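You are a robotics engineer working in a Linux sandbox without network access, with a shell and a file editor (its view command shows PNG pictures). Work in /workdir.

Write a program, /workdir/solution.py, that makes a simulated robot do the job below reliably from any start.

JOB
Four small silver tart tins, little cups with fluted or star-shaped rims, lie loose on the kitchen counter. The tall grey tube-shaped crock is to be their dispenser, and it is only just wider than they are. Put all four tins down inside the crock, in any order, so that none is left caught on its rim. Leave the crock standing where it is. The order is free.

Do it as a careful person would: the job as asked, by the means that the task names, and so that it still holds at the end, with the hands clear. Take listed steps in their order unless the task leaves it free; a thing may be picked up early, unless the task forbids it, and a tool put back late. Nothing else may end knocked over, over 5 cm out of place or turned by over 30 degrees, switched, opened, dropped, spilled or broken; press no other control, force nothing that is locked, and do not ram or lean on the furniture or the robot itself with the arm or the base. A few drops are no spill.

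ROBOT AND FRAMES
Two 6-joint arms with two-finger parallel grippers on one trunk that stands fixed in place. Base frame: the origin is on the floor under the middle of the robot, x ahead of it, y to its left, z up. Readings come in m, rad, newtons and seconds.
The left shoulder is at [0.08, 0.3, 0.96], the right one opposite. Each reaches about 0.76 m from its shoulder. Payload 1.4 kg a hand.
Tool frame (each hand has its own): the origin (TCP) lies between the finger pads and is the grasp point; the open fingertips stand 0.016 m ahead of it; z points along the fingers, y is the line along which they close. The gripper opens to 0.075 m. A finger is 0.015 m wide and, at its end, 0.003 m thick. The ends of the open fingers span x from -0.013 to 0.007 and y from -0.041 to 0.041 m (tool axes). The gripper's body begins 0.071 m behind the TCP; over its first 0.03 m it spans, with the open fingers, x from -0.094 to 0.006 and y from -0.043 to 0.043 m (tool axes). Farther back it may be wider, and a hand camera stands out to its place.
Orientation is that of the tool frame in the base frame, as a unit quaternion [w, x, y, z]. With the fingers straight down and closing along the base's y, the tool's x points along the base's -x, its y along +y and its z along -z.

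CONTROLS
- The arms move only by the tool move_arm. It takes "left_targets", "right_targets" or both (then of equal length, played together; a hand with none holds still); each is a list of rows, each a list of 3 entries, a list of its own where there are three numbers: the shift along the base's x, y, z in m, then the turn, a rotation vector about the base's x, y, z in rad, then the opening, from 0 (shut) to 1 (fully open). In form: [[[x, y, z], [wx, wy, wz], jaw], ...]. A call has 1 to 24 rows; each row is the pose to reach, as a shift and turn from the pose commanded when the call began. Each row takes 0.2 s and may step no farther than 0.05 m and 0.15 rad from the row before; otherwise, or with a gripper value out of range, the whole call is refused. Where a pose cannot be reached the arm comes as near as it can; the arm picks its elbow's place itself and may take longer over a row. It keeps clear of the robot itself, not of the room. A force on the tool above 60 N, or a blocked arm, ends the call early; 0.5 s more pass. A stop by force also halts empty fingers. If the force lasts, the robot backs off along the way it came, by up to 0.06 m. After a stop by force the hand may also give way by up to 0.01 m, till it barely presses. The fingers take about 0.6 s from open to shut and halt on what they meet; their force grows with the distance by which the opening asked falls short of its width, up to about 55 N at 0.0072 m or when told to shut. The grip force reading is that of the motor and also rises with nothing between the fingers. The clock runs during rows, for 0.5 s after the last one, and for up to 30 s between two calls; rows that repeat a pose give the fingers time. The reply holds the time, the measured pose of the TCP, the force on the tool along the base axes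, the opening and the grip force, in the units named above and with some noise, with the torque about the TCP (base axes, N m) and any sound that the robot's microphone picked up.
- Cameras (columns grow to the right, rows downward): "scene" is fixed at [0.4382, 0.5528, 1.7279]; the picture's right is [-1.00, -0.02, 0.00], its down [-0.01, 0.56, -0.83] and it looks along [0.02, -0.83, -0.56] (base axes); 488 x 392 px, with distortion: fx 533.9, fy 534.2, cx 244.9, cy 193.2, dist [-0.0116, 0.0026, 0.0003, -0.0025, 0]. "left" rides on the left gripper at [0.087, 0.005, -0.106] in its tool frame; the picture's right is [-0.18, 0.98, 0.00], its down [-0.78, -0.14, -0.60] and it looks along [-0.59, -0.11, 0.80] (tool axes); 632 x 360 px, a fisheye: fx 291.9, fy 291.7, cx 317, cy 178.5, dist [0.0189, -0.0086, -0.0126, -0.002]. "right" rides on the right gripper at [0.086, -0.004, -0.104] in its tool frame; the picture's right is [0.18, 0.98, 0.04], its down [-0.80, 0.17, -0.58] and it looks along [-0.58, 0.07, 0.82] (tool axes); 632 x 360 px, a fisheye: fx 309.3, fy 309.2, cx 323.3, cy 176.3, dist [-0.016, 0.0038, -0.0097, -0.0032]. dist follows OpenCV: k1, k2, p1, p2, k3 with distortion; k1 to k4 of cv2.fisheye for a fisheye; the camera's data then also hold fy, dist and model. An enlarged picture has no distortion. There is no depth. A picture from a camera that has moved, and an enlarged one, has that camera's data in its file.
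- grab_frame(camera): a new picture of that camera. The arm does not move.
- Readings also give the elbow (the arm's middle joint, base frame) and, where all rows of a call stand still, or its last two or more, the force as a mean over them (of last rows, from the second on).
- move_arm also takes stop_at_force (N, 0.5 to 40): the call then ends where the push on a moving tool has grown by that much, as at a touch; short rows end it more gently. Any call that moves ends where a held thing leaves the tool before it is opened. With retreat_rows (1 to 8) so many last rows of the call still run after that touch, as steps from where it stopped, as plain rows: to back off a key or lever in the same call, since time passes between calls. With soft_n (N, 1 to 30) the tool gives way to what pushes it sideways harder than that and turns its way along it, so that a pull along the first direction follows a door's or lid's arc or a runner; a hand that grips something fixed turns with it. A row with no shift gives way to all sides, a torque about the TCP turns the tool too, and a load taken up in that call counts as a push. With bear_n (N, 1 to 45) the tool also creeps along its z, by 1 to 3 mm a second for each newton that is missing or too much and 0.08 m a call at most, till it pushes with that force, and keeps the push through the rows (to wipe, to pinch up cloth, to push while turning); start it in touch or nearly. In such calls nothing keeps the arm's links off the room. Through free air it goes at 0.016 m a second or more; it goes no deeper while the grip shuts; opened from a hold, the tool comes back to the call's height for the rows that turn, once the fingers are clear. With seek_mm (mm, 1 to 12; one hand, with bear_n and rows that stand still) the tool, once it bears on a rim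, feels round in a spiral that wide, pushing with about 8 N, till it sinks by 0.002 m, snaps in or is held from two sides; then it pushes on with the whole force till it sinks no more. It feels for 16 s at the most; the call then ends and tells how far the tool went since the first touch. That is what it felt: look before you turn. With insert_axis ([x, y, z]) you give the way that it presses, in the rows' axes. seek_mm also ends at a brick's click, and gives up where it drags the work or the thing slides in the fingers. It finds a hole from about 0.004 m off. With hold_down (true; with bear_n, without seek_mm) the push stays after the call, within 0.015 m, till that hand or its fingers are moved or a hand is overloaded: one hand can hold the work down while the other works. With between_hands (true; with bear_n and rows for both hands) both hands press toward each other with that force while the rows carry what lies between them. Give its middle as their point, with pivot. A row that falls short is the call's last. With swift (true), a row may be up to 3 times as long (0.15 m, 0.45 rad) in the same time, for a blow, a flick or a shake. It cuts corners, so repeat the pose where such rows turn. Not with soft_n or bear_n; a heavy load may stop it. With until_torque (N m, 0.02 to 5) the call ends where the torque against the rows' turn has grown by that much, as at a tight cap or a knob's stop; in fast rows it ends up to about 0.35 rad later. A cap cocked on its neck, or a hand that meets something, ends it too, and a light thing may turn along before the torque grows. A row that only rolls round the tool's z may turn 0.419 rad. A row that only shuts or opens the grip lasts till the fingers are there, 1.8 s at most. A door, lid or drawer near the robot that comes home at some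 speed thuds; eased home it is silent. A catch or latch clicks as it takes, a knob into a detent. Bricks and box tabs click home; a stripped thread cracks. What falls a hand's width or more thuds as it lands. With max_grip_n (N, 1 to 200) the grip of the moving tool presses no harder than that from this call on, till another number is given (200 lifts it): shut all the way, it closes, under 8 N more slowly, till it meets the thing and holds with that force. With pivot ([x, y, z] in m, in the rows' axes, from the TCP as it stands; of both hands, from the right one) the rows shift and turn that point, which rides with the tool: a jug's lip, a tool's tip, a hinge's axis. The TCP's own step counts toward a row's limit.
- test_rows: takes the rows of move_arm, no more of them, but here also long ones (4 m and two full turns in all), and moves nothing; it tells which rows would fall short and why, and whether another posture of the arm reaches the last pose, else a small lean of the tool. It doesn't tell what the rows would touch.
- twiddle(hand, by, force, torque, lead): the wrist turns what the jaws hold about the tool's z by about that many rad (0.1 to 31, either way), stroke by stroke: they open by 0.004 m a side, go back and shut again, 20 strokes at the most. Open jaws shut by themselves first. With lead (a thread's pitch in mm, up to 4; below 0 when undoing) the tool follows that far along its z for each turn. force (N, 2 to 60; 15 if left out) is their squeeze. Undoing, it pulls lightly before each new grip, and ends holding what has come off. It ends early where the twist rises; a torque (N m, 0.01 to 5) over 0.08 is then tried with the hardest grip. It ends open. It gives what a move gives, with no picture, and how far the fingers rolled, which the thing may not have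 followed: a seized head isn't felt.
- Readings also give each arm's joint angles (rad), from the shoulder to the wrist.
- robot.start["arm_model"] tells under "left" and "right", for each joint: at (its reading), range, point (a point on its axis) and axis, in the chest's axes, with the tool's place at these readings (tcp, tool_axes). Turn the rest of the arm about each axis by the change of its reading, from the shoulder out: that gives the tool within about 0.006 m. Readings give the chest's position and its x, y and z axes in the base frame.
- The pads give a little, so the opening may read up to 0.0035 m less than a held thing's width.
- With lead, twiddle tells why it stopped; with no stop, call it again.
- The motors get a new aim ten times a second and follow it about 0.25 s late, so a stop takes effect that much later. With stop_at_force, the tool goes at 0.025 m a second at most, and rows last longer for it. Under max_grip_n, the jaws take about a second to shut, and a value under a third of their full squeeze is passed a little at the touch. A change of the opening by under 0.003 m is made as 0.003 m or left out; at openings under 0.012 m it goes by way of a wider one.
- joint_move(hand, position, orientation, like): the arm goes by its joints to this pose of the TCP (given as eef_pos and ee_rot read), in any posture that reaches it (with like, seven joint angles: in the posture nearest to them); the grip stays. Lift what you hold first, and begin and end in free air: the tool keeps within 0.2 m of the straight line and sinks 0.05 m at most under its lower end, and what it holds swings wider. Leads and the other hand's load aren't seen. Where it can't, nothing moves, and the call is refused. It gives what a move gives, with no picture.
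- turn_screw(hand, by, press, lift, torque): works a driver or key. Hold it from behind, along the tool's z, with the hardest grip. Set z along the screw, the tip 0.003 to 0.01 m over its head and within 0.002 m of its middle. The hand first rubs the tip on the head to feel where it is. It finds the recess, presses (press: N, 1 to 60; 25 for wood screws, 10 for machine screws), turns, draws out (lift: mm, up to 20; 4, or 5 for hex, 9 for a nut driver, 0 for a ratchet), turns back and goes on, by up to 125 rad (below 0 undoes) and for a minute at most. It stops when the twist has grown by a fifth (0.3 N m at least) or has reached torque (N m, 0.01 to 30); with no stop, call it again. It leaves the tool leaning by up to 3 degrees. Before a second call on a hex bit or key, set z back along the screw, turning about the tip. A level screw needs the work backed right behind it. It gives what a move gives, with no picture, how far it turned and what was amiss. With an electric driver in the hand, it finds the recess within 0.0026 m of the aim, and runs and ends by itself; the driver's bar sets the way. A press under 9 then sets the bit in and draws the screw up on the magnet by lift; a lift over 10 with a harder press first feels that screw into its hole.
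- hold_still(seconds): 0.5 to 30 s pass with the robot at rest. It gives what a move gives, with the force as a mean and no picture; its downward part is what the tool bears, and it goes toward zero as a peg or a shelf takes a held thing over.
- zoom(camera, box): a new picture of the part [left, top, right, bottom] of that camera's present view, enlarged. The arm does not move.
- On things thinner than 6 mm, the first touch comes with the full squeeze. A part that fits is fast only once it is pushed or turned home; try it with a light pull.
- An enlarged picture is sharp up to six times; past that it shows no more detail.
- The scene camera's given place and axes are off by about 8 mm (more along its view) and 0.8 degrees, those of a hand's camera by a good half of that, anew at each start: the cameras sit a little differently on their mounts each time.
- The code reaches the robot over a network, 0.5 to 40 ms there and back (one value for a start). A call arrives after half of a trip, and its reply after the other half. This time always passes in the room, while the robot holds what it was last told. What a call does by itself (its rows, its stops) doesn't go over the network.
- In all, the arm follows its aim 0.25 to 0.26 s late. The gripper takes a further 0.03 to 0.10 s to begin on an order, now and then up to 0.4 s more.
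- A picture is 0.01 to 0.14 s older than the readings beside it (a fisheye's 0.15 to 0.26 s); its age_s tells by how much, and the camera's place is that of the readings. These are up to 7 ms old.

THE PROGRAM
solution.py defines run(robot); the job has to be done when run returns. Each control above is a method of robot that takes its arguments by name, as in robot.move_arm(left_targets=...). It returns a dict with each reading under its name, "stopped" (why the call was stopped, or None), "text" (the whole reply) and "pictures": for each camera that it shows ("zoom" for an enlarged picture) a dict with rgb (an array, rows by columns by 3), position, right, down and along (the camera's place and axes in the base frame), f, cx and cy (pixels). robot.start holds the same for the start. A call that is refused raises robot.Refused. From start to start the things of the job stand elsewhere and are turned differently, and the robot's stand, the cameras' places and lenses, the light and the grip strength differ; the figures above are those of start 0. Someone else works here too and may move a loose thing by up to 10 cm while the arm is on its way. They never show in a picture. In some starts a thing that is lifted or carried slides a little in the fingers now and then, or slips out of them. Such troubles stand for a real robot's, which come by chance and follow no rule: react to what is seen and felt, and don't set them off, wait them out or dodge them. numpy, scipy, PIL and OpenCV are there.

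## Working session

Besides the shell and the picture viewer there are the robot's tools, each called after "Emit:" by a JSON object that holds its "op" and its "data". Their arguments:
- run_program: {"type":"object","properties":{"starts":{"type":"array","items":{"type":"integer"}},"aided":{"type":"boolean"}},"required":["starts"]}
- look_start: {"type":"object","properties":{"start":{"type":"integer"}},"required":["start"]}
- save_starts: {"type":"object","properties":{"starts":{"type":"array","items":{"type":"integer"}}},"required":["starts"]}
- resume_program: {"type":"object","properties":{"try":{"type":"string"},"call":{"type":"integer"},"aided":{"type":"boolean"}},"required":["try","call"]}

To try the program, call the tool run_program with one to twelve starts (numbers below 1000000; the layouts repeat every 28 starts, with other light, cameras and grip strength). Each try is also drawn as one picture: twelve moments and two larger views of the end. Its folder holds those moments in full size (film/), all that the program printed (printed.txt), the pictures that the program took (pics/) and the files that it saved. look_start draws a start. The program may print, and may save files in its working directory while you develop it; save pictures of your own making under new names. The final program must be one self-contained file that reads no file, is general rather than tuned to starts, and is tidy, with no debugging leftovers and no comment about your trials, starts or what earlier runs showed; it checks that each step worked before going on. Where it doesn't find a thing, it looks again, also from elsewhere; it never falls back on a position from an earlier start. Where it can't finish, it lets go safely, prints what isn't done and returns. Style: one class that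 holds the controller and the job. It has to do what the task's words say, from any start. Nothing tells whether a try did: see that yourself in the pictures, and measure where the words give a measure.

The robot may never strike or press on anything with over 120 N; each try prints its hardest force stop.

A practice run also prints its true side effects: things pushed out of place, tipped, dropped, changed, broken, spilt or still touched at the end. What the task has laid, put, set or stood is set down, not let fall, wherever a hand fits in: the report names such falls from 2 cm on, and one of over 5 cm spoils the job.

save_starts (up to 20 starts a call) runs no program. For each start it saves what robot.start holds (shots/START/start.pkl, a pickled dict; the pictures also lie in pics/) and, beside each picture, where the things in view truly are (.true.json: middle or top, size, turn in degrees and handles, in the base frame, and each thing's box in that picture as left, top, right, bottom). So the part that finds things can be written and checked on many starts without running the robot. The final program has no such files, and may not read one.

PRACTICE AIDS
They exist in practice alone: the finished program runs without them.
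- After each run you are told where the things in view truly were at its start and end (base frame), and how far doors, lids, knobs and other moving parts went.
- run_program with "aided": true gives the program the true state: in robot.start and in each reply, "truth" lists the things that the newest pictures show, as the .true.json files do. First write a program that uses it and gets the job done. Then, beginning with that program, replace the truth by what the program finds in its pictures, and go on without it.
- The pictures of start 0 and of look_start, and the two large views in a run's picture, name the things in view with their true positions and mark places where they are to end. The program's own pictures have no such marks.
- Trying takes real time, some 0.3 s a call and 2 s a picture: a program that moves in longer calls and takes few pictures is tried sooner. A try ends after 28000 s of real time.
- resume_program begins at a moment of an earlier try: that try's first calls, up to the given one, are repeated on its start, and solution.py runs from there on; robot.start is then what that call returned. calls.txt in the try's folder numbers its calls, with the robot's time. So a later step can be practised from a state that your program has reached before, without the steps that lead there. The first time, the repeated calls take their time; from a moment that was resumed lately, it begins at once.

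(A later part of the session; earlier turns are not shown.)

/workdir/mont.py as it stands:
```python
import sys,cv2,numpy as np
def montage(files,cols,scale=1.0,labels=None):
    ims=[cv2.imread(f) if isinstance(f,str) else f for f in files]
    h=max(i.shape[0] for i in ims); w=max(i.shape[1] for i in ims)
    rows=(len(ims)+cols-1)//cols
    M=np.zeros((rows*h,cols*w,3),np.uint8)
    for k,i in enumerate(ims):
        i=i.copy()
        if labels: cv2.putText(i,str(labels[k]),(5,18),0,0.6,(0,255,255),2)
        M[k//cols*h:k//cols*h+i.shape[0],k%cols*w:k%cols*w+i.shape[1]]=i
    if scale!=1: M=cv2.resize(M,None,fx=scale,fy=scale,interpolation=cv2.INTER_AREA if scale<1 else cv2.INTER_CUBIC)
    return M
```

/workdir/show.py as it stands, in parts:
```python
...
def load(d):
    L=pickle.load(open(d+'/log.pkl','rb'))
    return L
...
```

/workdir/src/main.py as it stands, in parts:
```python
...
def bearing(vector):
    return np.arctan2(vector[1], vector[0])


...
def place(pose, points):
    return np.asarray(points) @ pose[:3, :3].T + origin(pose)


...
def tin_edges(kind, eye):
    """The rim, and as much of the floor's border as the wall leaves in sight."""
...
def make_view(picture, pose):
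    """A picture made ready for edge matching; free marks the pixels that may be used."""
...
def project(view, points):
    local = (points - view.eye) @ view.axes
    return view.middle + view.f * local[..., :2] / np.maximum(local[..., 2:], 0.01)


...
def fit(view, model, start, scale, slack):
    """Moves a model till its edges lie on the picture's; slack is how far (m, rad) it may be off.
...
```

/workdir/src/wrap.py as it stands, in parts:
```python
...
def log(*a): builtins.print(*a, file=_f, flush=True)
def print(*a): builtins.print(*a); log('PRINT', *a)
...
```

```bash
cd /workdir && grep -v "park" runs/018_start104/out.txt | cut -c1-175 | sed -n '/PICK/,$p' | sed -n '1,108p' | grep -v "travel\|rise"
```

```text
PICK left kind 5 [504, 133, 886] roll 90 tilt 26 heading -21 cost 0.30
 pic 20 LOC kind 5 q 0.71 [489, 154, 884] err [5, 18, -3] true [484, 136, 887] lean [ 2.1 -2.3  0. ] 
   GAP pick ahead 166.4 fwd 68.9 side -12.2 tilt 26
  t=29.6 pick/close_in left n=6 d=[-10, 17, -126] rot=1 at [435, 172, 948] err [-4, -3, 6] F [2.3, -1.3, 1.8] open 0.0269 
 pic 21 LOC kind 5 q 0.66 [487, 143, 878] err [3, 7, -9] true [484, 136, 887] lean [ 1.8 -0.3 -0. ] 
   GAP pick ahead 73.2 fwd 2.1 side 6.3 tilt 26
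  t=31.1 pick/close_in left n=4 d=[14, -12, -41] rot=0 at [450, 163, 912] err [0, 3, 5] F [0.9, 0.0, 1.3] open 0.0269 
 pic 22 LOC kind 5 q 0.55 [487, 139, 878] err [3, 3, -9] true [484, 136, 887] lean [ 1.1 -0.5 -0. ] 
   GAP pick ahead 33.8 fwd -0.1 side 6.4 tilt 26
  t=32.4 pick/close_in left n=3 d=[8, -10, -22] rot=1 at [454, 153, 886] err [-3, 0, -4] F [-1.7, 0.9, -0.1] open 0.0269 
 pic 23 LOC kind 5 q 0.56 [489, 137, 878] err [5, 1, -9] true [484, 136, 887] lean [ 0.7 -0.  -0. ] 
   GAP pick ahead 8.0 fwd -6.6 side 0.3 tilt 26
  t=33.5 pick/close_in left n=2 d=[9, -4, -4] rot=0 at [456, 153, 884] err [-7, 3, 3] F [-7.6, 4.1, 4.6] open 0.0272 
 pic 24 LOC kind 5 q 0.57 [490, 137, 877] err [6, 1, -10] true [484, 136, 887] lean [ 1.   0.1 -0. ] 
   GAP pick ahead 6.8 fwd -6.0 side 0.5 tilt 26
  t=34.6 pick/close_in left n=2 d=[8, -3, -4] rot=1 at [457, 153, 884] err [-7, 4, 3] F [-11.5, 4.2, 7.2] open 0.0272 
 pic 25 LOC kind 5 q 0.61 [489, 142, 885] err [5, 6, -2] true [484, 136, 887] lean [-2.1 -2.3 -0. ] 
   GAP pick ahead -2.4 fwd -6.6 side -4.0 tilt 26
  t=35.7 pick/close_in left n=2 d=[7, 2, 3] rot=2 at [458, 154, 884] err [-6, -1, -3] F [-10.4, 0.6, 10.4] open 0.0274 
 pic 26 LOC kind 5 q 0.57 [490, 142, 883] err [6, 6, -4] true [484, 136, 887] lean [-1.6 -1.5 -0. ] 
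   GAP pick ahead -0.5 fwd -6.4 side -3.0 tilt 26
  t=36.8 pick/close_in left n=2 d=[6, 1, 3] rot=2 at [458, 154, 884] err [-6, -1, -3] F [-9.8, -1.6, 11.2] open 0.0274 
 pic 27 LOC kind 5 q 0.58 [489, 143, 885] err [5, 7, -2] true [484, 136, 887] lean [-2.  -2.3 -0. ] 
   GAP pick ahead -2.8 fwd -6.4 side -3.7 tilt 26
  t=37.9 pick/close_in left n=2 d=[7, 1, 3] rot=2 at [459, 154, 885] err [-6, -1, -3] F [-10.3, -1.3, 13.4] open 0.0274 
 pic 28 LOC kind 5 q 0.56 [490, 143, 885] err [6, 7, -2] true [484, 136, 887] lean [-2.3 -1.6  0. ] 
   GAP pick ahead -1.9 fwd -6.4 side -3.6 tilt 26
  t=38.9 pick/close_in left n=2 d=[7, 1, 3] rot=2 at [459, 155, 885] err [-6, -1, -3] F [-14.3, -1.5, 14.2] open 0.0277 
 pic 29 LOC kind 5 q 0.53 [492, 139, 878] err [8, 3, -9] true [484, 136, 887] lean [ 0.7 -0.2 -0. ] 
   GAP pick ahead 5.2 fwd -5.7 side -0.1 tilt 26
  t=40.6 pick/set_jaws left n=4 d=[0, 0, -4] rot=0 at [500, 148, 890] err [41, -6, 9] F [-0.4, -0.5, -0.3] open 0.0039 
  t=41.9 pick left n=4 d=[0, 0, 40] rot=0 at [498, 150, 917] err [-2, 2, -13] F [0.0, 0.2, -1.7] open 0.0028 
  t=44.0 pick left n=8 d=[-69, 16, 155] rot=7 at [430, 165, 1073] err [2, -1, 1] F [-2.8, 2.4, -4.8] open 0.0028 
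  t=46.4 deliver left n=9 d=[197, -14, -1] rot=20 at [623, 151, 1077] err [-4, -1, 5] F [-11.2, 4.2, -6.0] open 0.0028 
 pic 30 LOC kind 0 q 0.83 [687, 134, 996] err [8, 6, -4] true [680, 128, 1000] lean [-2.7 -1.8  0. ] load q 0.45 [-11, -11, 8] [ 0.    0.44 -0.9 ] err [-32, 5, -21] true [651,
   GAP deliver ahead 106.4 fwd 8.2 side -11.5 tilt 46
  t=50.6 deliver/close_in left n=4 d=[40, 1, -48] rot=1 at [665, 151, 1033] err [2, -1, 5] F [4.3, -2.0, 1.7] open 0.0028 
 pic 31 LOC kind 0 q 0.78 [687, 136, 997] err [7, 7, -3] true [680, 128, 1000] lean [-2.7 -1.5  0. ] load q 0.49 [-12, 21, 31] [-0.03  0.37 -0.93] err [5, -4, -14] true [693, 
   GAP deliver ahead 5.6 fwd 18.1 side -2.4 tilt 46
  t=52.0 deliver/close_in left n=3 d=[-22, 8, -3] rot=1 at [646, 158, 1017] err [3, -1, -14] F [5.5, -2.6, 1.2] open 0.0028 
 pic 32 LOC kind 0 q 0.64 [685, 135, 996] err [5, 7, -4] true [680, 128, 1000] lean [-2.5 -1.4  0. ] load q 0.61 [-2, 24, 24] [ 0.03  0.47 -0.88] err [4, 6, -6] true [674, 142
   GAP deliver ahead 9.9 fwd -4.3 side 10.6 tilt 46
  t=53.1 deliver/close_in left n=2 d=[-7, -9, 10] rot=1 at [640, 154, 1028] err [1, 5, 1] F [4.9, -1.4, 0.9] open 0.0028 
 pic 33 LOC kind 0 q 0.77 [685, 132, 996] err [5, 3, -4] true [680, 128, 1000] lean [-2.8 -1.7  0. ] load q 0.63 [-1, 24, 23] [ 0.04  0.48 -0.88] err [2, 4, -6] true [669, 140
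   GAP deliver ahead 22.3 fwd -0.7 side 8.5 tilt 46
  t=54.3 deliver/close_in left n=2 d=[0, -9, -1] rot=0 at [637, 144, 1035] err [-2, -2, 8] F [-6.0, 2.1, -3.0] open 0.0028 
 pic 34 LOC kind 0 q 0.85 [685, 132, 996] err [5, 4, -4] true [680, 128, 1000] lean [-2.7 -1.8  0. ] load q 0.61 [-1, 24, 23] [ 0.03  0.48 -0.88] err [3, 4, -6] true [666, 130
   GAP deliver ahead 26.6 fwd 3.7 side -2.2 tilt 46
  t=55.7 deliver/close_in left n=3 d=[13, -1, -17] rot=1 at [648, 143, 1018] err [-2, 0, 1] F [-6.4, 2.4, -2.6] open 0.0028 
 pic 35 LOC kind 0 q 0.85 [686, 134, 996] err [6, 6, -4] true [680, 128, 1000] lean [-2.7 -1.7  0. ] load q 0.61 [-1, 24, 22] [ 0.03  0.48 -0.88] err [3, 7, -6] true [676, 127
   GAP deliver ahead 9.1 fwd -0.5 side -2.5 tilt 46
  t=56.9 deliver/close_in left n=2 d=[7, 1, -6] rot=0 at [655, 143, 1014] err [0, -1, 2] F [-2.6, 0.1, -0.1] open 0.0028 
 pic 36 LOC kind 0 q 0.84 [687, 135, 997] err [7, 7, -3] true [680, 128, 1000] lean [-2.6 -1.5  0. ] load q 0.60 [-1, 24, 22] [ 0.03  0.48 -0.88] err [3, 8, -6] true [683, 125
   GAP deliver ahead 0.6 fwd 1.3 side -2.2 tilt 46
  t=58.7 deliver/set_jaws left n=4 d=[0, 0, 0] rot=0 at [657, 142, 1016] err [1, -1, 2] F [-2.2, 0.6, -0.3] open 0.0137 ['heard: thud']
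  t=60.1 deliver left n=4 d=[0, 0, 30] rot=0 at [657, 142, 1047] err [1, 0, 2] F [-12.3, 3.1, -5.0] open 0.0137 
  t=61.4 deliver left n=4 d=[-41, 13, 24] rot=1 at [622, 154, 1066] err [5, -1, -6] F [5.5, -1.6, 2.3] open 0.0137 
 pic 37 LOC kind 0 q 0.86 [685, 133, 996] err [6, 5, -4] true [680, 128, 1000] lean [-2.9 -1.8  0. ] 
PICK left kind 6 [634, -95, 886] roll -90 tilt 42 heading -35 cost 0.45
 pic 38 LOC kind 6 q 0.75 [600, -85, 872] err [-15, 6, -15] true [615, -91, 887] lean [-0.5  3.2  0. ] 
PICK left kind 6 [600, -85, 872] roll -90 tilt 32 heading -35 cost 0.26
 pic 39 LOC kind 6 q 0.75 [600, -86, 872] err [-15, 5, -15] true [615, -91, 887] lean [0.  2.8 0. ] 
   GAP pick ahead 191.1 fwd 29.5 side -2.2 tilt 32
  t=78.6 pick/close_in left n=6 d=[35, -28, -127] rot=5 at [544, -51, 941] err [-5, 2, 14] F [-4.6, 4.0, -1.4] open 0.0266 
 pic 40 LOC kind 6 q 0.60 [612, -91, 875] err [-3, 0, -12] true [615, -91, 887] lean [-0.6  1.4 -0. ] 
   GAP pick ahead 77.2 fwd -3.8 side 4.7 tilt 36
  t=80.1 pick/close_in left n=4 d=[27, -14, -35] rot=3 at [571, -67, 904] err [0, -2, -2] F [-13.0, 8.2, -1.1] open 0.0266 
 pic 41 LOC kind 6 q 0.65 [613, -91, 881] err [-2, 0, -6] true [615, -91, 887] lean [-2.7 -0.2 -0.1] 
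   GAP pick ahead 24.5 fwd -4.2 side 2.1 tilt 36
  t=81.3 pick/close_in left n=3 d=[14, -7, -14] rot=1 at [586, -75, 891] err [1, 0, 2] F [-5.9, 3.4, -0.2] open 0.0266 
 pic 42 LOC kind 6 q 0.66 [615, -89, 882] err [0, 2, -5] true [615, -91, 887] lean [-2.9  0.  -0. ] 
   GAP pick ahead 4.9 fwd 1.4 side 2.1 tilt 36
  t=82.4 pick/close_in left n=2 d=[3, 1, -5] rot=0 at [587, -75, 886] err [-2, -1, 0] F [-8.0, 4.4, 0.1] open 0.0266 
 pic 43 LOC kind 6 q 0.65 [614, -88, 883] err [-1, 3, -4] true [615, -91, 887] lean [-2.9 -0.8 -0.1] 
   GAP pick ahead -1.4 fwd -1.0 side 1.9 tilt 36
  t=85.1 pick/set_jaws left n=4 d=[0, 0, -2] rot=0 at [589, -76, 882] err [2, -1, -3] F [-2.9, 0.9, 0.0] open 0.0042 
  t=86.4 pick left n=4 d=[-5, 3, 40] rot=1 at [584, -71, 908] err [0, 2, -13] F [2.5, -2.1, -1.3] open 0.0042 
  t=88.5 pick left n=8 d=[-58, 42, 164] rot=6 at [528, -30, 1077] err [2, -1, 6] F [2.4, -2.6, 0.2] open 0.0042 
  t=90.8 deliver left n=9 d=[88, 182, -6] rot=20 at [614, 152, 1079] err [-2, 0, 8] F [-4.3, 0.1, -1.4] open 0.0039 
 pic 44 LOC kind 0 q 0.76 [679, 129, 993] err [0, 0, -7] true [680, 128, 1000] lean [-2.2 -1.3 -0.1] load q 0.69 [-2, -26, 18] [-0.01 -0.44 -0.9 ] err [3, 2, -12] true [641, 1
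   GAP deliver ahead 77.2 fwd 18.8 side -7.7 tilt 42
  t=92.6 deliver/close_in left n=5 d=[15, -12, -47] rot=1 at [628, 144, 1036] err [0, 4, 4] F [0.9, 0.4, 1.0] open 0.0039 
 pic 45 LOC kind 0 q 0.78 [679, 126, 993] err [-1, -2, -7] true [680, 128, 1000] lean [-1.8 -1.7 -0.1] load q 0.68 [-2, -26, 18] [-0.01 -0.45 -0.89] err [3, -1, -11] true [656
   GAP deliver ahead 34.0 fwd 1.7 side -6.6 tilt 42
  t=93.9 deliver/close_in left n=3 d=[13, -10, -20] rot=0 at [638, 132, 1012] err [-3, -2, -4] F [2.7, 0.0, 1.5] open 0.0039 
 pic 46 LOC kind 0 q 0.73 [683, 127, 992] err [4, -2, -8] true [680, 128, 1000] lean [-1.7 -0.8 -0.1] load q 0.72 [-2, -26, 18] [-0.02 -0.44 -0.9 ] err [3, -1, -11] true [666,
   GAP deliver ahead 11.3 fwd -7.1 side 4.4 tilt 42
  t=95.0 deliver/close_in left n=2 d=[1, 4, 11] rot=1 at [640, 134, 1018] err [1, -2, -5] F [-1.7, 0.1, -1.6] open 0.0039 
 pic 47 LOC kind 0 q 0.69 [680, 129, 994] err [1, 1, -6] true [680, 128, 1000] lean [-1.9 -1.7 -0.1] load q 0.71 [-3, -27, 19] [-0.   -0.45 -0.89] err [5, 2, -11] true [667, 1
   GAP deliver ahead 9.7 fwd -0.9 side 2.3 tilt 42
  t=96.2 deliver/close_in left n=2 d=[8, 0, -7] rot=0 at [647, 134, 1020] err [0, -1, 9] F [-11.3, 2.5, -4.3] open 0.0039 
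 pic 48 LOC kind 0 q 0.74 [681, 130, 992] err [1, 2, -8] true [680, 128, 1000] lean [-2.1 -1.8 -0.1] load q 0.70 [-2, -26, 18] [-0.02 -0.45 -0.89] err [4, 2, -11] true [674, 1
   GAP deliver ahead 9.5 fwd 7.3 side 2.9 tilt 42
  t=97.3 deliver/close_in left n=2 d=[-11, 6, 3] rot=1 at [638, 141, 1009] err [2, 1, -14] F [8.8, -2.5, 1.3] open 0.0039 
 pic 49 LOC kind 0 q 0.70 [681, 130, 993] err [1, 2, -7] true [680, 128, 1000] lean [-2.3 -1.3 -0.1] load q 0.68 [-2, -26, 18] [-0.01 -0.44 -0.9 ] err [4, 2, -10] true [666, 1
   GAP deliver ahead 7.1 fwd -9.4 side -1.7 tilt 42
  t=98.7 deliver/close_in left n=3 d=[-2, -1, 16] rot=1 at [637, 140, 1026] err [1, 0, 1] F [5.0, -1.0, 0.9] open 0.0039 
 pic 50 LOC kind 0 q 0.77 [680, 129, 994] err [0, 1, -6] true [680, 128, 1000] lean [-1.9 -1.7 -0.1] load q 0.71 [-2, -26, 18] [-0.02 -0.45 -0.89] err [3, 1, -10] true [665, 1
   GAP deliver ahead 20.0 fwd 1.6 side -1.5 tilt 42
  t=100.0 deliver/close_in left n=3 d=[10, -4, -14] rot=0 at [644, 138, 1023] err [-3, 2, 12] F [-7.0, 0.4, -3.1] open 0.0039 
 pic 51 LOC kind 0 q 0.76 [680, 128, 993] err [0, 0, -7] true [680, 128, 1000] lean [-1.9 -1.7 -0.1] load q 0.71 [-2, -26, 18] [-0.01 -0.45 -0.89] err [3, 0, -11] true [672, 1
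   GAP deliver ahead 13.7 fwd 5.3 side -1.9 tilt 42
  t=101.2 deliver/close_in left n=2 d=[5, -3, -14] rot=1 at [650, 135, 1014] err [1, 1, 5] F [-0.2, 0.4, 1.2] open 0.0039 
 pic 52 LOC kind 0 q 0.79 [680, 127, 993] err [0, -1, -7] true [680, 128, 1000] lean [-1.9 -1.6 -0.1] load q 0.71 [-2, -26, 18] [-0.01 -0.45 -0.89] err [3, 0, -11] true [678, 
```

```bash
cd /workdir && cat > lag.py <<'EOF'
import sys,glob,re,numpy as np
np.set_printoptions(suppress=True,precision=1,linewidth=200)
for d in sorted(sum((glob.glob(f'runs/{a}*') for a in sys.argv[1:]),[])):
    T=open(d+'/out.txt').read()
    for h in ('left','right'):
        E=np.array([eval(x) for x in re.findall(h+r' n=.* err (\[.*?\])',T)])
        L=-np.cumsum(E,0)
        print(d[5:],h,len(E),'hor 50/90/max',np.percentile(np.linalg.norm(L[:,:2],axis=1),[50,90,100]),'z',L[:,2].min(),L[:,2].max(),'end',L[-1])
EOF
python3 lag.py 018 012; python3 show.py 3 018_start104 '^(22|23|24|25|30|31) '
```

```text
012_start13 left 55 hor 50/90/max [3.  5.8 8. ] z -9 13 end [ 4 -1  3]
012_start13 right 21 hor 50/90/max [1.4 5.8 7.1] z -7 13 end [-5 -3  1]
012_start28 left 2 hor 50/90/max [0.5 0.9 1. ] z -1 2 end [ 1  0 -1]
012_start28 right 67 hor 50/90/max [2.2 4.1 5.4] z -8 9 end [ 1  3 -1]
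012_start34 left 68 hor 50/90/max [3.1 5.1 7.3] z -10 13 end [-1 -6  2]
012_start34 right 3 hor 50/90/max [2.2 3.  3.2] z 4 7 end [0 0 5]
012_start45 left 71 hor 50/90/max [3.6 7.2 9.2] z -10 19 end [ 0 -7  4]
012_start45 right 2 hor 50/90/max [1.2 1.4 1.4] z -1 6 end [ 1  0 -1]
012_start48 left 66 hor 50/90/max [2.8 5.4 7. ] z -8 20 end [-1  0  7]
012_start48 right 22 hor 50/90/max [3.1 5.4 6.4] z -16 14 end [-5  4 -1]
012_start51 left 56 hor 50/90/max [ 3.2  5.5 14.4] z -11 10 end [-1  2 -2]
012_start51 right 21 hor 50/90/max [3.6 5.8 6.1] z -17 14 end [-4  3 -1]
018_start104 left 74 hor 50/90/max [ 2.5  7.  41.4] z -12 14 end [-4 -3 -2]
018_start104 right 39 hor 50/90/max [2.2 3.2 5.4] z -14 16 end [-1 -3  3]
018_start34 left 70 hor 50/90/max [4.5 7.1 9.2] z -7 23 end [-6 -7  6]
018_start34 right 2 hor 50/90/max [2.7 3.1 3.2] z 3 7 end [1 3 3]
018_start40 left 2 hor 50/90/max [1.2 1.4 1.4] z 3 6 end [-1 -1  3]
018_start40 right 70 hor 50/90/max [3.2 5.  8. ] z -11 16 end [-3  3  5]
018_start48 left 69 hor 50/90/max [4.  5.9 8.5] z -11 16 end [ 0 -1 -1]
018_start48 right 36 hor 50/90/max [2.2 4.1 5.4] z -15 16 end [0 1 1]
018_start55 left 19 hor 50/90/max [2.2 4.1 4.5] z -6 9 end [-2  1  4]
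018_start55 right 61 hor 50/90/max [2.2 3.6 5.8] z -6 11 end [-1 -1  3]
018_start76 left 63 hor 50/90/max [3.6 5.1 6.7] z -12 13 end [ 2 -1  1]
018_start76 right 28 hor 50/90/max [2.2 4.2 5.4] z -10 18 end [-2  1  4]
```

View /workdir/v/z.jpg

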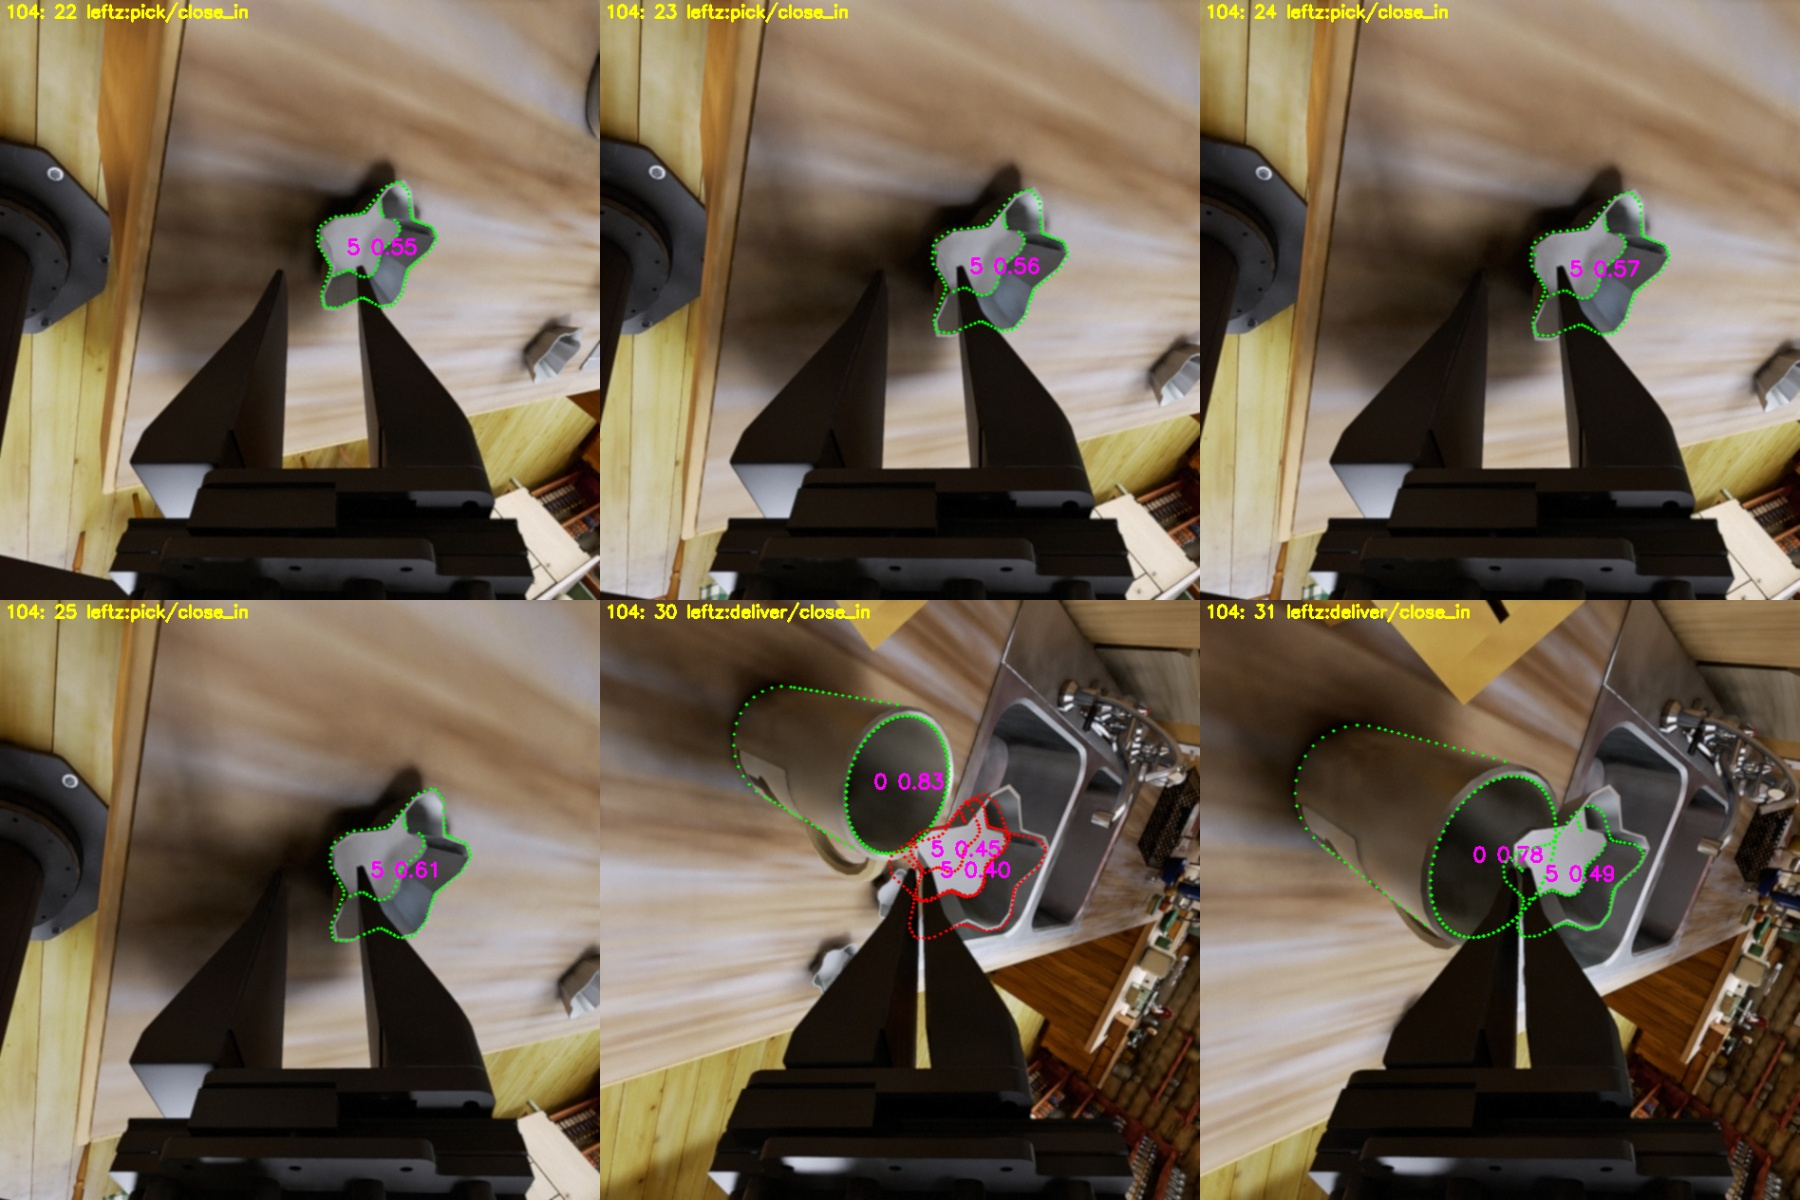

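```bash
cd /workdir && cat show.py && cat > zoomfit.py <<'EOF'
import sys,pickle
sys.path.insert(0,'src')
from main import *
out=[]
for a in sys.argv[1:]:
    d,i=a.split(':'); L=pickle.load(open(f'runs/{d}/log.pkl','rb')); e=L[int(i)]; p=dict(e['pic']); im=cv2.imdecode(p['jpg'],1); p['rgb']=im[...,::-1]
    v=make_view(p,np.eye(4)); k,q,P,w=max([f for f in e['fits'] if f[0]],key=lambda f:f[1])
    E=tin_edges(k,place(inv(P),v.eye)/w); px=project(v,place(P,E[:,:2].reshape(-1,3)*w)); c=px.mean(0).astype(int); r=int(np.ptp(px,axis=0).max()*0.62); S=600/(2*r)
    M=np.array([[S,0,-(c[0]-r)*S],[0,S,-(c[1]-r)*S]]); z=cv2.warpAffine(im,M,(600,600),flags=cv2.INTER_CUBIC); z0=z.copy()
    for x in px@M[:,:2].T+M[:,2]: cv2.circle(z,(int(x[0]*16),int(x[1]*16)),18,(0,255,0),-1,cv2.LINE_AA,4)
    cv2.putText(z,f'{a} {q:.2f} {im.shape}',(5,20),0,0.6,(0,255,255),1); out.append(np.vstack([z0,z]))
cv2.imwrite('v/z.jpg',np.hstack(out))
EOF
python3 zoomfit.py 018_start104:23 018_start104:25 018_start104:34
```

```text
import sys,pickle,re
sys.path.insert(0,'src')
from main import *
from mont import montage
def load(d):
    L=pickle.load(open(d+'/log.pkl','rb'))
    return L
def pic(e):
    p=dict(e['pic']); p['rgb']=cv2.imdecode(p['jpg'],1)[...,::-1]; return p
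def drawfits(e,fits=None,least=0.3):
    p=pic(e); im=p['rgb'][...,::-1].copy(); v=SimpleNamespace(eye=np.zeros(3),axes=np.eye(3),f=p['f'],middle=np.array([p['cx'],p['cy']])); done=[]
    for kind,q,P,w in sorted(e['fits'] if fits is None else fits,key=lambda f:-f[1]):
        if q<least or any(k==kind and norm(origin(P)-o)<0.03 for k,o in done): continue
        done.append((kind,origin(P)))
        E=(crock_edges if kind==0 else partial(tin_edges,kind))(place(inv(P),[0,0,0])/w)
        for x in project(v,place(P,E[:,1]*w)): cv2.circle(im,(int(x[0]*8),int(x[1]*8)),9,(0,255,0) if q>SURE else (0,0,255),-1,cv2.LINE_AA,3)
        c=project(v,origin(P)); cv2.putText(im,'%d %.2f'%(kind,q),(int(c[0])-30,int(c[1])),0,0.7,(255,0,255),2)
    return im
if __name__=='__main__':
    ims=[];labels=[]
    cols=int(sys.argv[1])
    for d,rx in zip(sys.argv[2::2],sys.argv[3::2]):
        for i,e in enumerate(load('runs/'+d)):
            if re.search(rx,f"{i} {e['tag']}"): ims.append(drawfits(e)); labels.append(f"{d[9:]}: {i} {e['tag']}")
    M=montage(ims,cols,1,labels); k=min(1,1800/M.shape[1])
    cv2.imwrite('v/z.jpg',cv2.resize(M,None,fx=k,fy=k,interpolation=cv2.INTER_AREA))
```

View /workdir/v/z.jpg

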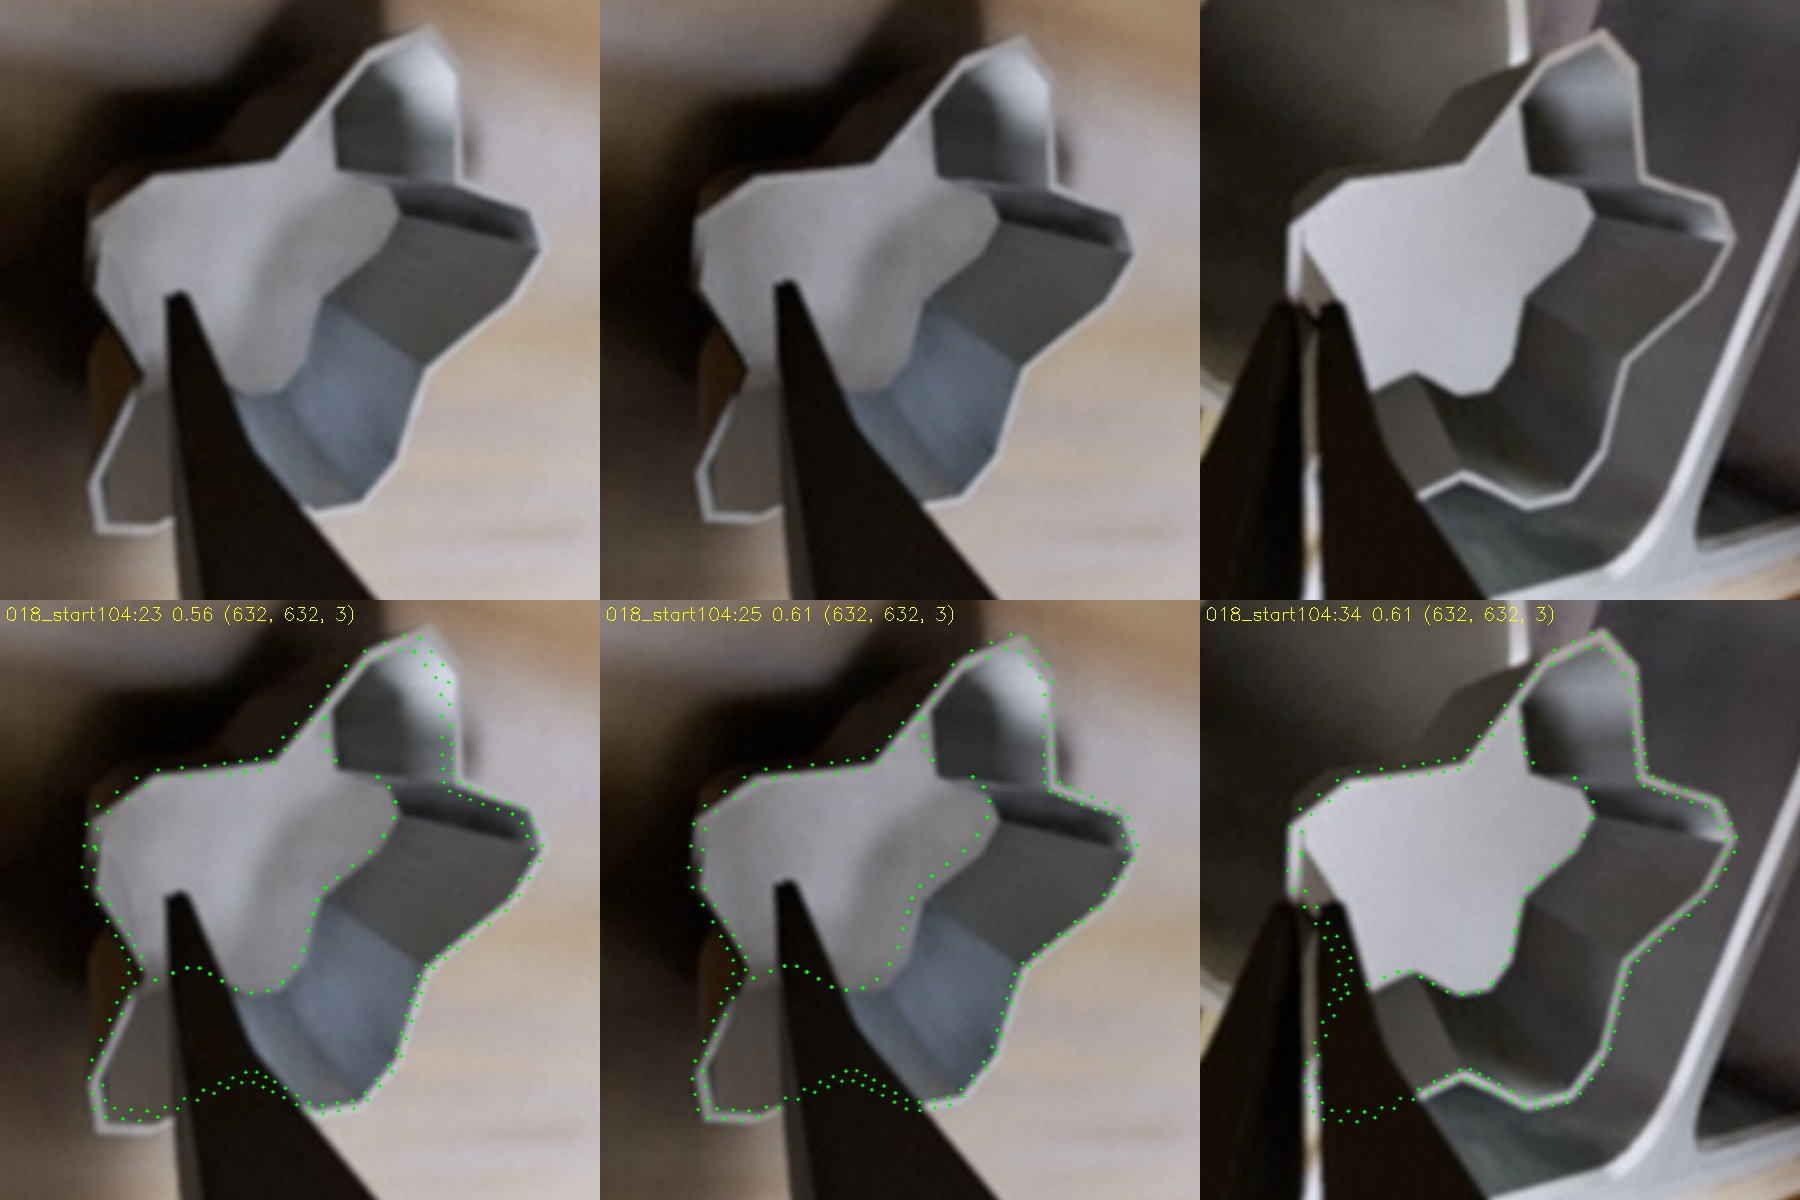

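```bash
cd /workdir && python3 - <<'EOF'
import json
for s in (0,6,12,20,27):
    t=json.load(open(f'shots/{s}/pics/000_scene.true.json'))['things']
    print(s,[(x['size']) for x in t if x['name']=='tart tin'],[x['size'] for x in t if 'crock' in x['name']])
EOF
cat > tshape.py <<'EOF'
import sys,pickle,glob
sys.path.insert(0,'src')
import main
from main import *
from scipy.optimize import minimize
np.set_printoptions(suppress=True,precision=3,linewidth=200)
from multiprocessing import Pool
def job(a):
    d,kind=a
    L=pickle.load(open(f'{d}/log.pkl','rb')); out=[]
    c=[(i,e) for i,e in enumerate(L) if 'deliver/close' in e['tag'] and any(f[0]==kind and f[1]>0.55 for f in e['fits'])]
    for i,e in (c[1:2]+c[-2:-1] if kind==6 else c[1:2]):
        p=dict(e['pic']); im=cv2.imdecode(p['jpg'],1); p['rgb']=im[...,::-1]
        v=make_view(p,np.eye(4)); v.free[cv2.dilate((cv2.GaussianBlur(im,(0,0),2).max(2)<25).astype(np.uint8),np.ones((7,7)))>0]=0
        k,q,P,w=max([f for f in e['fits'] if f[0]],key=lambda f:f[1])
        def model(eye,x):
            E=tin_edges(k,eye); A=np.array([[1+x[0],x[1],0],[x[1],1-x[0],0],[0,0,1+x[2]]]); return E@A
        f=lambda x:-fit(v,partial(model,x=x),P,w,(0.01,0.2))[1]
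        best=min(([a,b,0] for a in np.arange(-0.05,0.051,0.0125) for b in np.arange(-0.05,0.051,0.0125)),key=f)
        r=minimize(f,best,method='Nelder-Mead',options=dict(initial_simplex=np.array(best)+np.vstack([np.zeros(3),np.diag([0.006,0.006,0.04])]),maxfev=50))
        Q=fit(v,partial(model,x=r.x),P,w,(0.01,0.2))[0]
        ang=np.arctan2(r.x[1],r.x[0])/2; dirn=Q[:3,:3]@[np.cos(ang),np.sin(ang),0]
        out.append('%s %d k%d q %.2f->%.2f ecc %.3f at %.0f (mod lobe %.0f; in pic %.0f) h %+.2f depth %+.1f'%(d[5:],i,k,-f([0,0,0]),-r.fun,np.hypot(*r.x[:2]),np.degrees(ang),np.degrees(ang)%(180/k if k==5 else 360/k),np.degrees(bearing(dirn))%180,r.x[2],1000*(Q[2,3]-P[2,3])))
    return out
if __name__=='__main__':
    with Pool(8) as pool:
        for o in pool.map(job,[(d,k) for k in (5,6,10) for d in sorted(glob.glob('runs/018*'))+['runs/012_start13','runs/012_start28','runs/012_start51']]):
            print('\n'.join(o))
EOF
nproc; time python3 tshape.py
```

```text
0 [[0.067, 0.067, 0.02], [0.067, 0.067, 0.02], [0.067, 0.067, 0.02], [0.067, 0.067, 0.02]] [[0.093, 0.133, 0.139]]
6 [[0.069, 0.069, 0.021], [0.069, 0.069, 0.021], [0.069, 0.069, 0.021], [0.069, 0.069, 0.021]] [[0.096, 0.138, 0.145]]
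12 [[0.062, 0.062, 0.018], [0.062, 0.062, 0.018], [0.062, 0.062, 0.018], [0.062, 0.062, 0.018]] [[0.086, 0.124, 0.129]]
20 [[0.063, 0.063, 0.019], [0.063, 0.063, 0.019], [0.063, 0.063, 0.019], [0.063, 0.063, 0.019]] [[0.088, 0.126, 0.132]]
27 [[0.062, 0.062, 0.018], [0.062, 0.062, 0.018], [0.062, 0.062, 0.018], [0.062, 0.062, 0.018]] [[0.086, 0.123, 0.129]]
2
018_start104 33 k5 q 0.62->0.76 ecc 0.027 at 1 (mod lobe 1; in pic 133) h -0.04 depth +2.1
018_start34 26 k5 q 0.58->0.68 ecc 0.032 at -47 (mod lobe 25; in pic 102) h -0.04 depth -0.2
018_start40 35 k5 q 0.56->0.68 ecc 0.053 at 61 (mod lobe 25; in pic 39) h -0.07 depth -5.9
018_start48 27 k5 q 0.59->0.67 ecc 0.017 at 26 (mod lobe 26; in pic 112) h -0.05 depth +0.5
018_start55 62 k5 q 0.50->0.59 ecc 0.053 at -20 (mod lobe 16; in pic 153) h +0.02 depth -6.6
018_start76 26 k5 q 0.66->0.76 ecc 0.035 at 3 (mod lobe 3; in pic 134) h +0.01 depth +2.8
012_start13 27 k5 q 0.55->0.59 ecc 0.040 at 19 (mod lobe 19; in pic 114) h -0.00 depth -1.1
012_start28 58 k5 q 0.64->0.77 ecc 0.010 at 57 (mod lobe 21; in pic 121) h -0.09 depth -3.4
012_start51 29 k5 q 0.49->0.58 ecc 0.056 at -30 (mod lobe 6; in pic 140) h -0.01 depth -0.6
018_start104 45 k6 q 0.52->0.64 ecc 0.064 at 25 (mod lobe 25; in pic 49) h -0.03 depth -1.7
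018_start104 64 k6 q 0.66->0.78 ecc 0.059 at -65 (mod lobe 55; in pic 153) h -0.06 depth -2.1
018_start34 38 k6 q 0.62->0.70 ecc 0.051 at 1 (mod lobe 1; in pic 138) h -0.00 depth -1.2
018_start34 49 k6 q 0.53->0.66 ecc 0.047 at -41 (mod lobe 19; in pic 41) h -0.04 depth -2.0
018_start40 26 k6 q 0.58->0.70 ecc 0.040 at -54 (mod lobe 6; in pic 60) h +0.00 depth +2.4
018_start40 47 k6 q 0.68->0.78 ecc 0.023 at 85 (mod lobe 25; in pic 72) h -0.02 depth -1.6
018_start48 38 k6 q 0.58->0.67 ecc 0.053 at 22 (mod lobe 22; in pic 142) h +0.00 depth +2.1
018_start48 57 k6 q 0.56->0.65 ecc 0.040 at 9 (mod lobe 9; in pic 62) h +0.00 depth +3.2
018_start55 30 k6 q 0.66->0.69 ecc 0.012 at 88 (mod lobe 28; in pic 60) h -0.01 depth +0.5
018_start55 42 k6 q 0.62->0.69 ecc 0.060 at 75 (mod lobe 15; in pic 23) h -0.02 depth -0.6
018_start76 36 k6 q 0.69->0.80 ecc 0.052 at -77 (mod lobe 43; in pic 119) h -0.03 depth -0.3
018_start76 52 k6 q 0.68->0.73 ecc 0.031 at -28 (mod lobe 32; in pic 35) h -0.02 depth +1.3
012_start13 40 k6 q 0.60->0.64 ecc 0.031 at -1 (mod lobe 59; in pic 120) h -0.01 depth +1.7
012_start13 51 k6 q 0.56->0.65 ecc 0.026 at -29 (mod lobe 31; in pic 137) h -0.04 depth -1.1
012_start28 26 k6 q 0.64->0.70 ecc 0.018 at -13 (mod lobe 47; in pic 40) h -0.03 depth -2.4
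012_start28 38 k6 q 0.54->0.68 ecc 0.042 at 37 (mod lobe 37; in pic 25) h -0.01 depth +0.5
012_start51 41 k6 q 0.52->0.64 ecc 0.033 at -81 (mod lobe 39; in pic 129) h -0.05 depth -6.9
012_start51 53 k6 q 0.54->0.58 ecc 0.058 at 51 (mod lobe 51; in pic 120) h -0.00 depth +1.3
018_start104 83 k10 q 0.62->0.72 ecc 0.053 at -31 (mod lobe 5; in pic 122) h -0.01 depth -4.2
018_start34 58 k10 q 0.59->0.66 ecc 0.033 at -72 (mod lobe 0; in pic 38) h -0.01 depth +1.3
018_start40 56 k10 q 0.62->0.69 ecc 0.017 at -22 (mod lobe 14; in pic 138) h -0.00 depth +0.2
018_start48 74 k10 q 0.61->0.65 ecc 0.029 at 0 (mod lobe 0; in pic 52) h +0.01 depth +0.7
018_start55 51 k10 q 0.62->0.68 ecc 0.044 at -33 (mod lobe 3; in pic 151) h -0.04 depth -2.3
018_start76 66 k10 q 0.66->0.69 ecc 0.015 at 63 (mod lobe 27; in pic 50) h +0.01 depth +1.2
012_start13 62 k10 q 0.52->0.66 ecc 0.052 at -9 (mod lobe 27; in pic 144) h -0.01 depth -0.2
012_start28 47 k10 q 0.56->0.70 ecc 0.055 at -21 (mod lobe 15; in pic 132) h -0.01 depth +0.8
012_start51 64 k10 q 0.55->0.63 ecc 0.063 at 18 (mod lobe 18; in pic 144) h -0.00 depth +2.0
real	0m19.153s
user	0m37.111s
sys	0m0.445s
```

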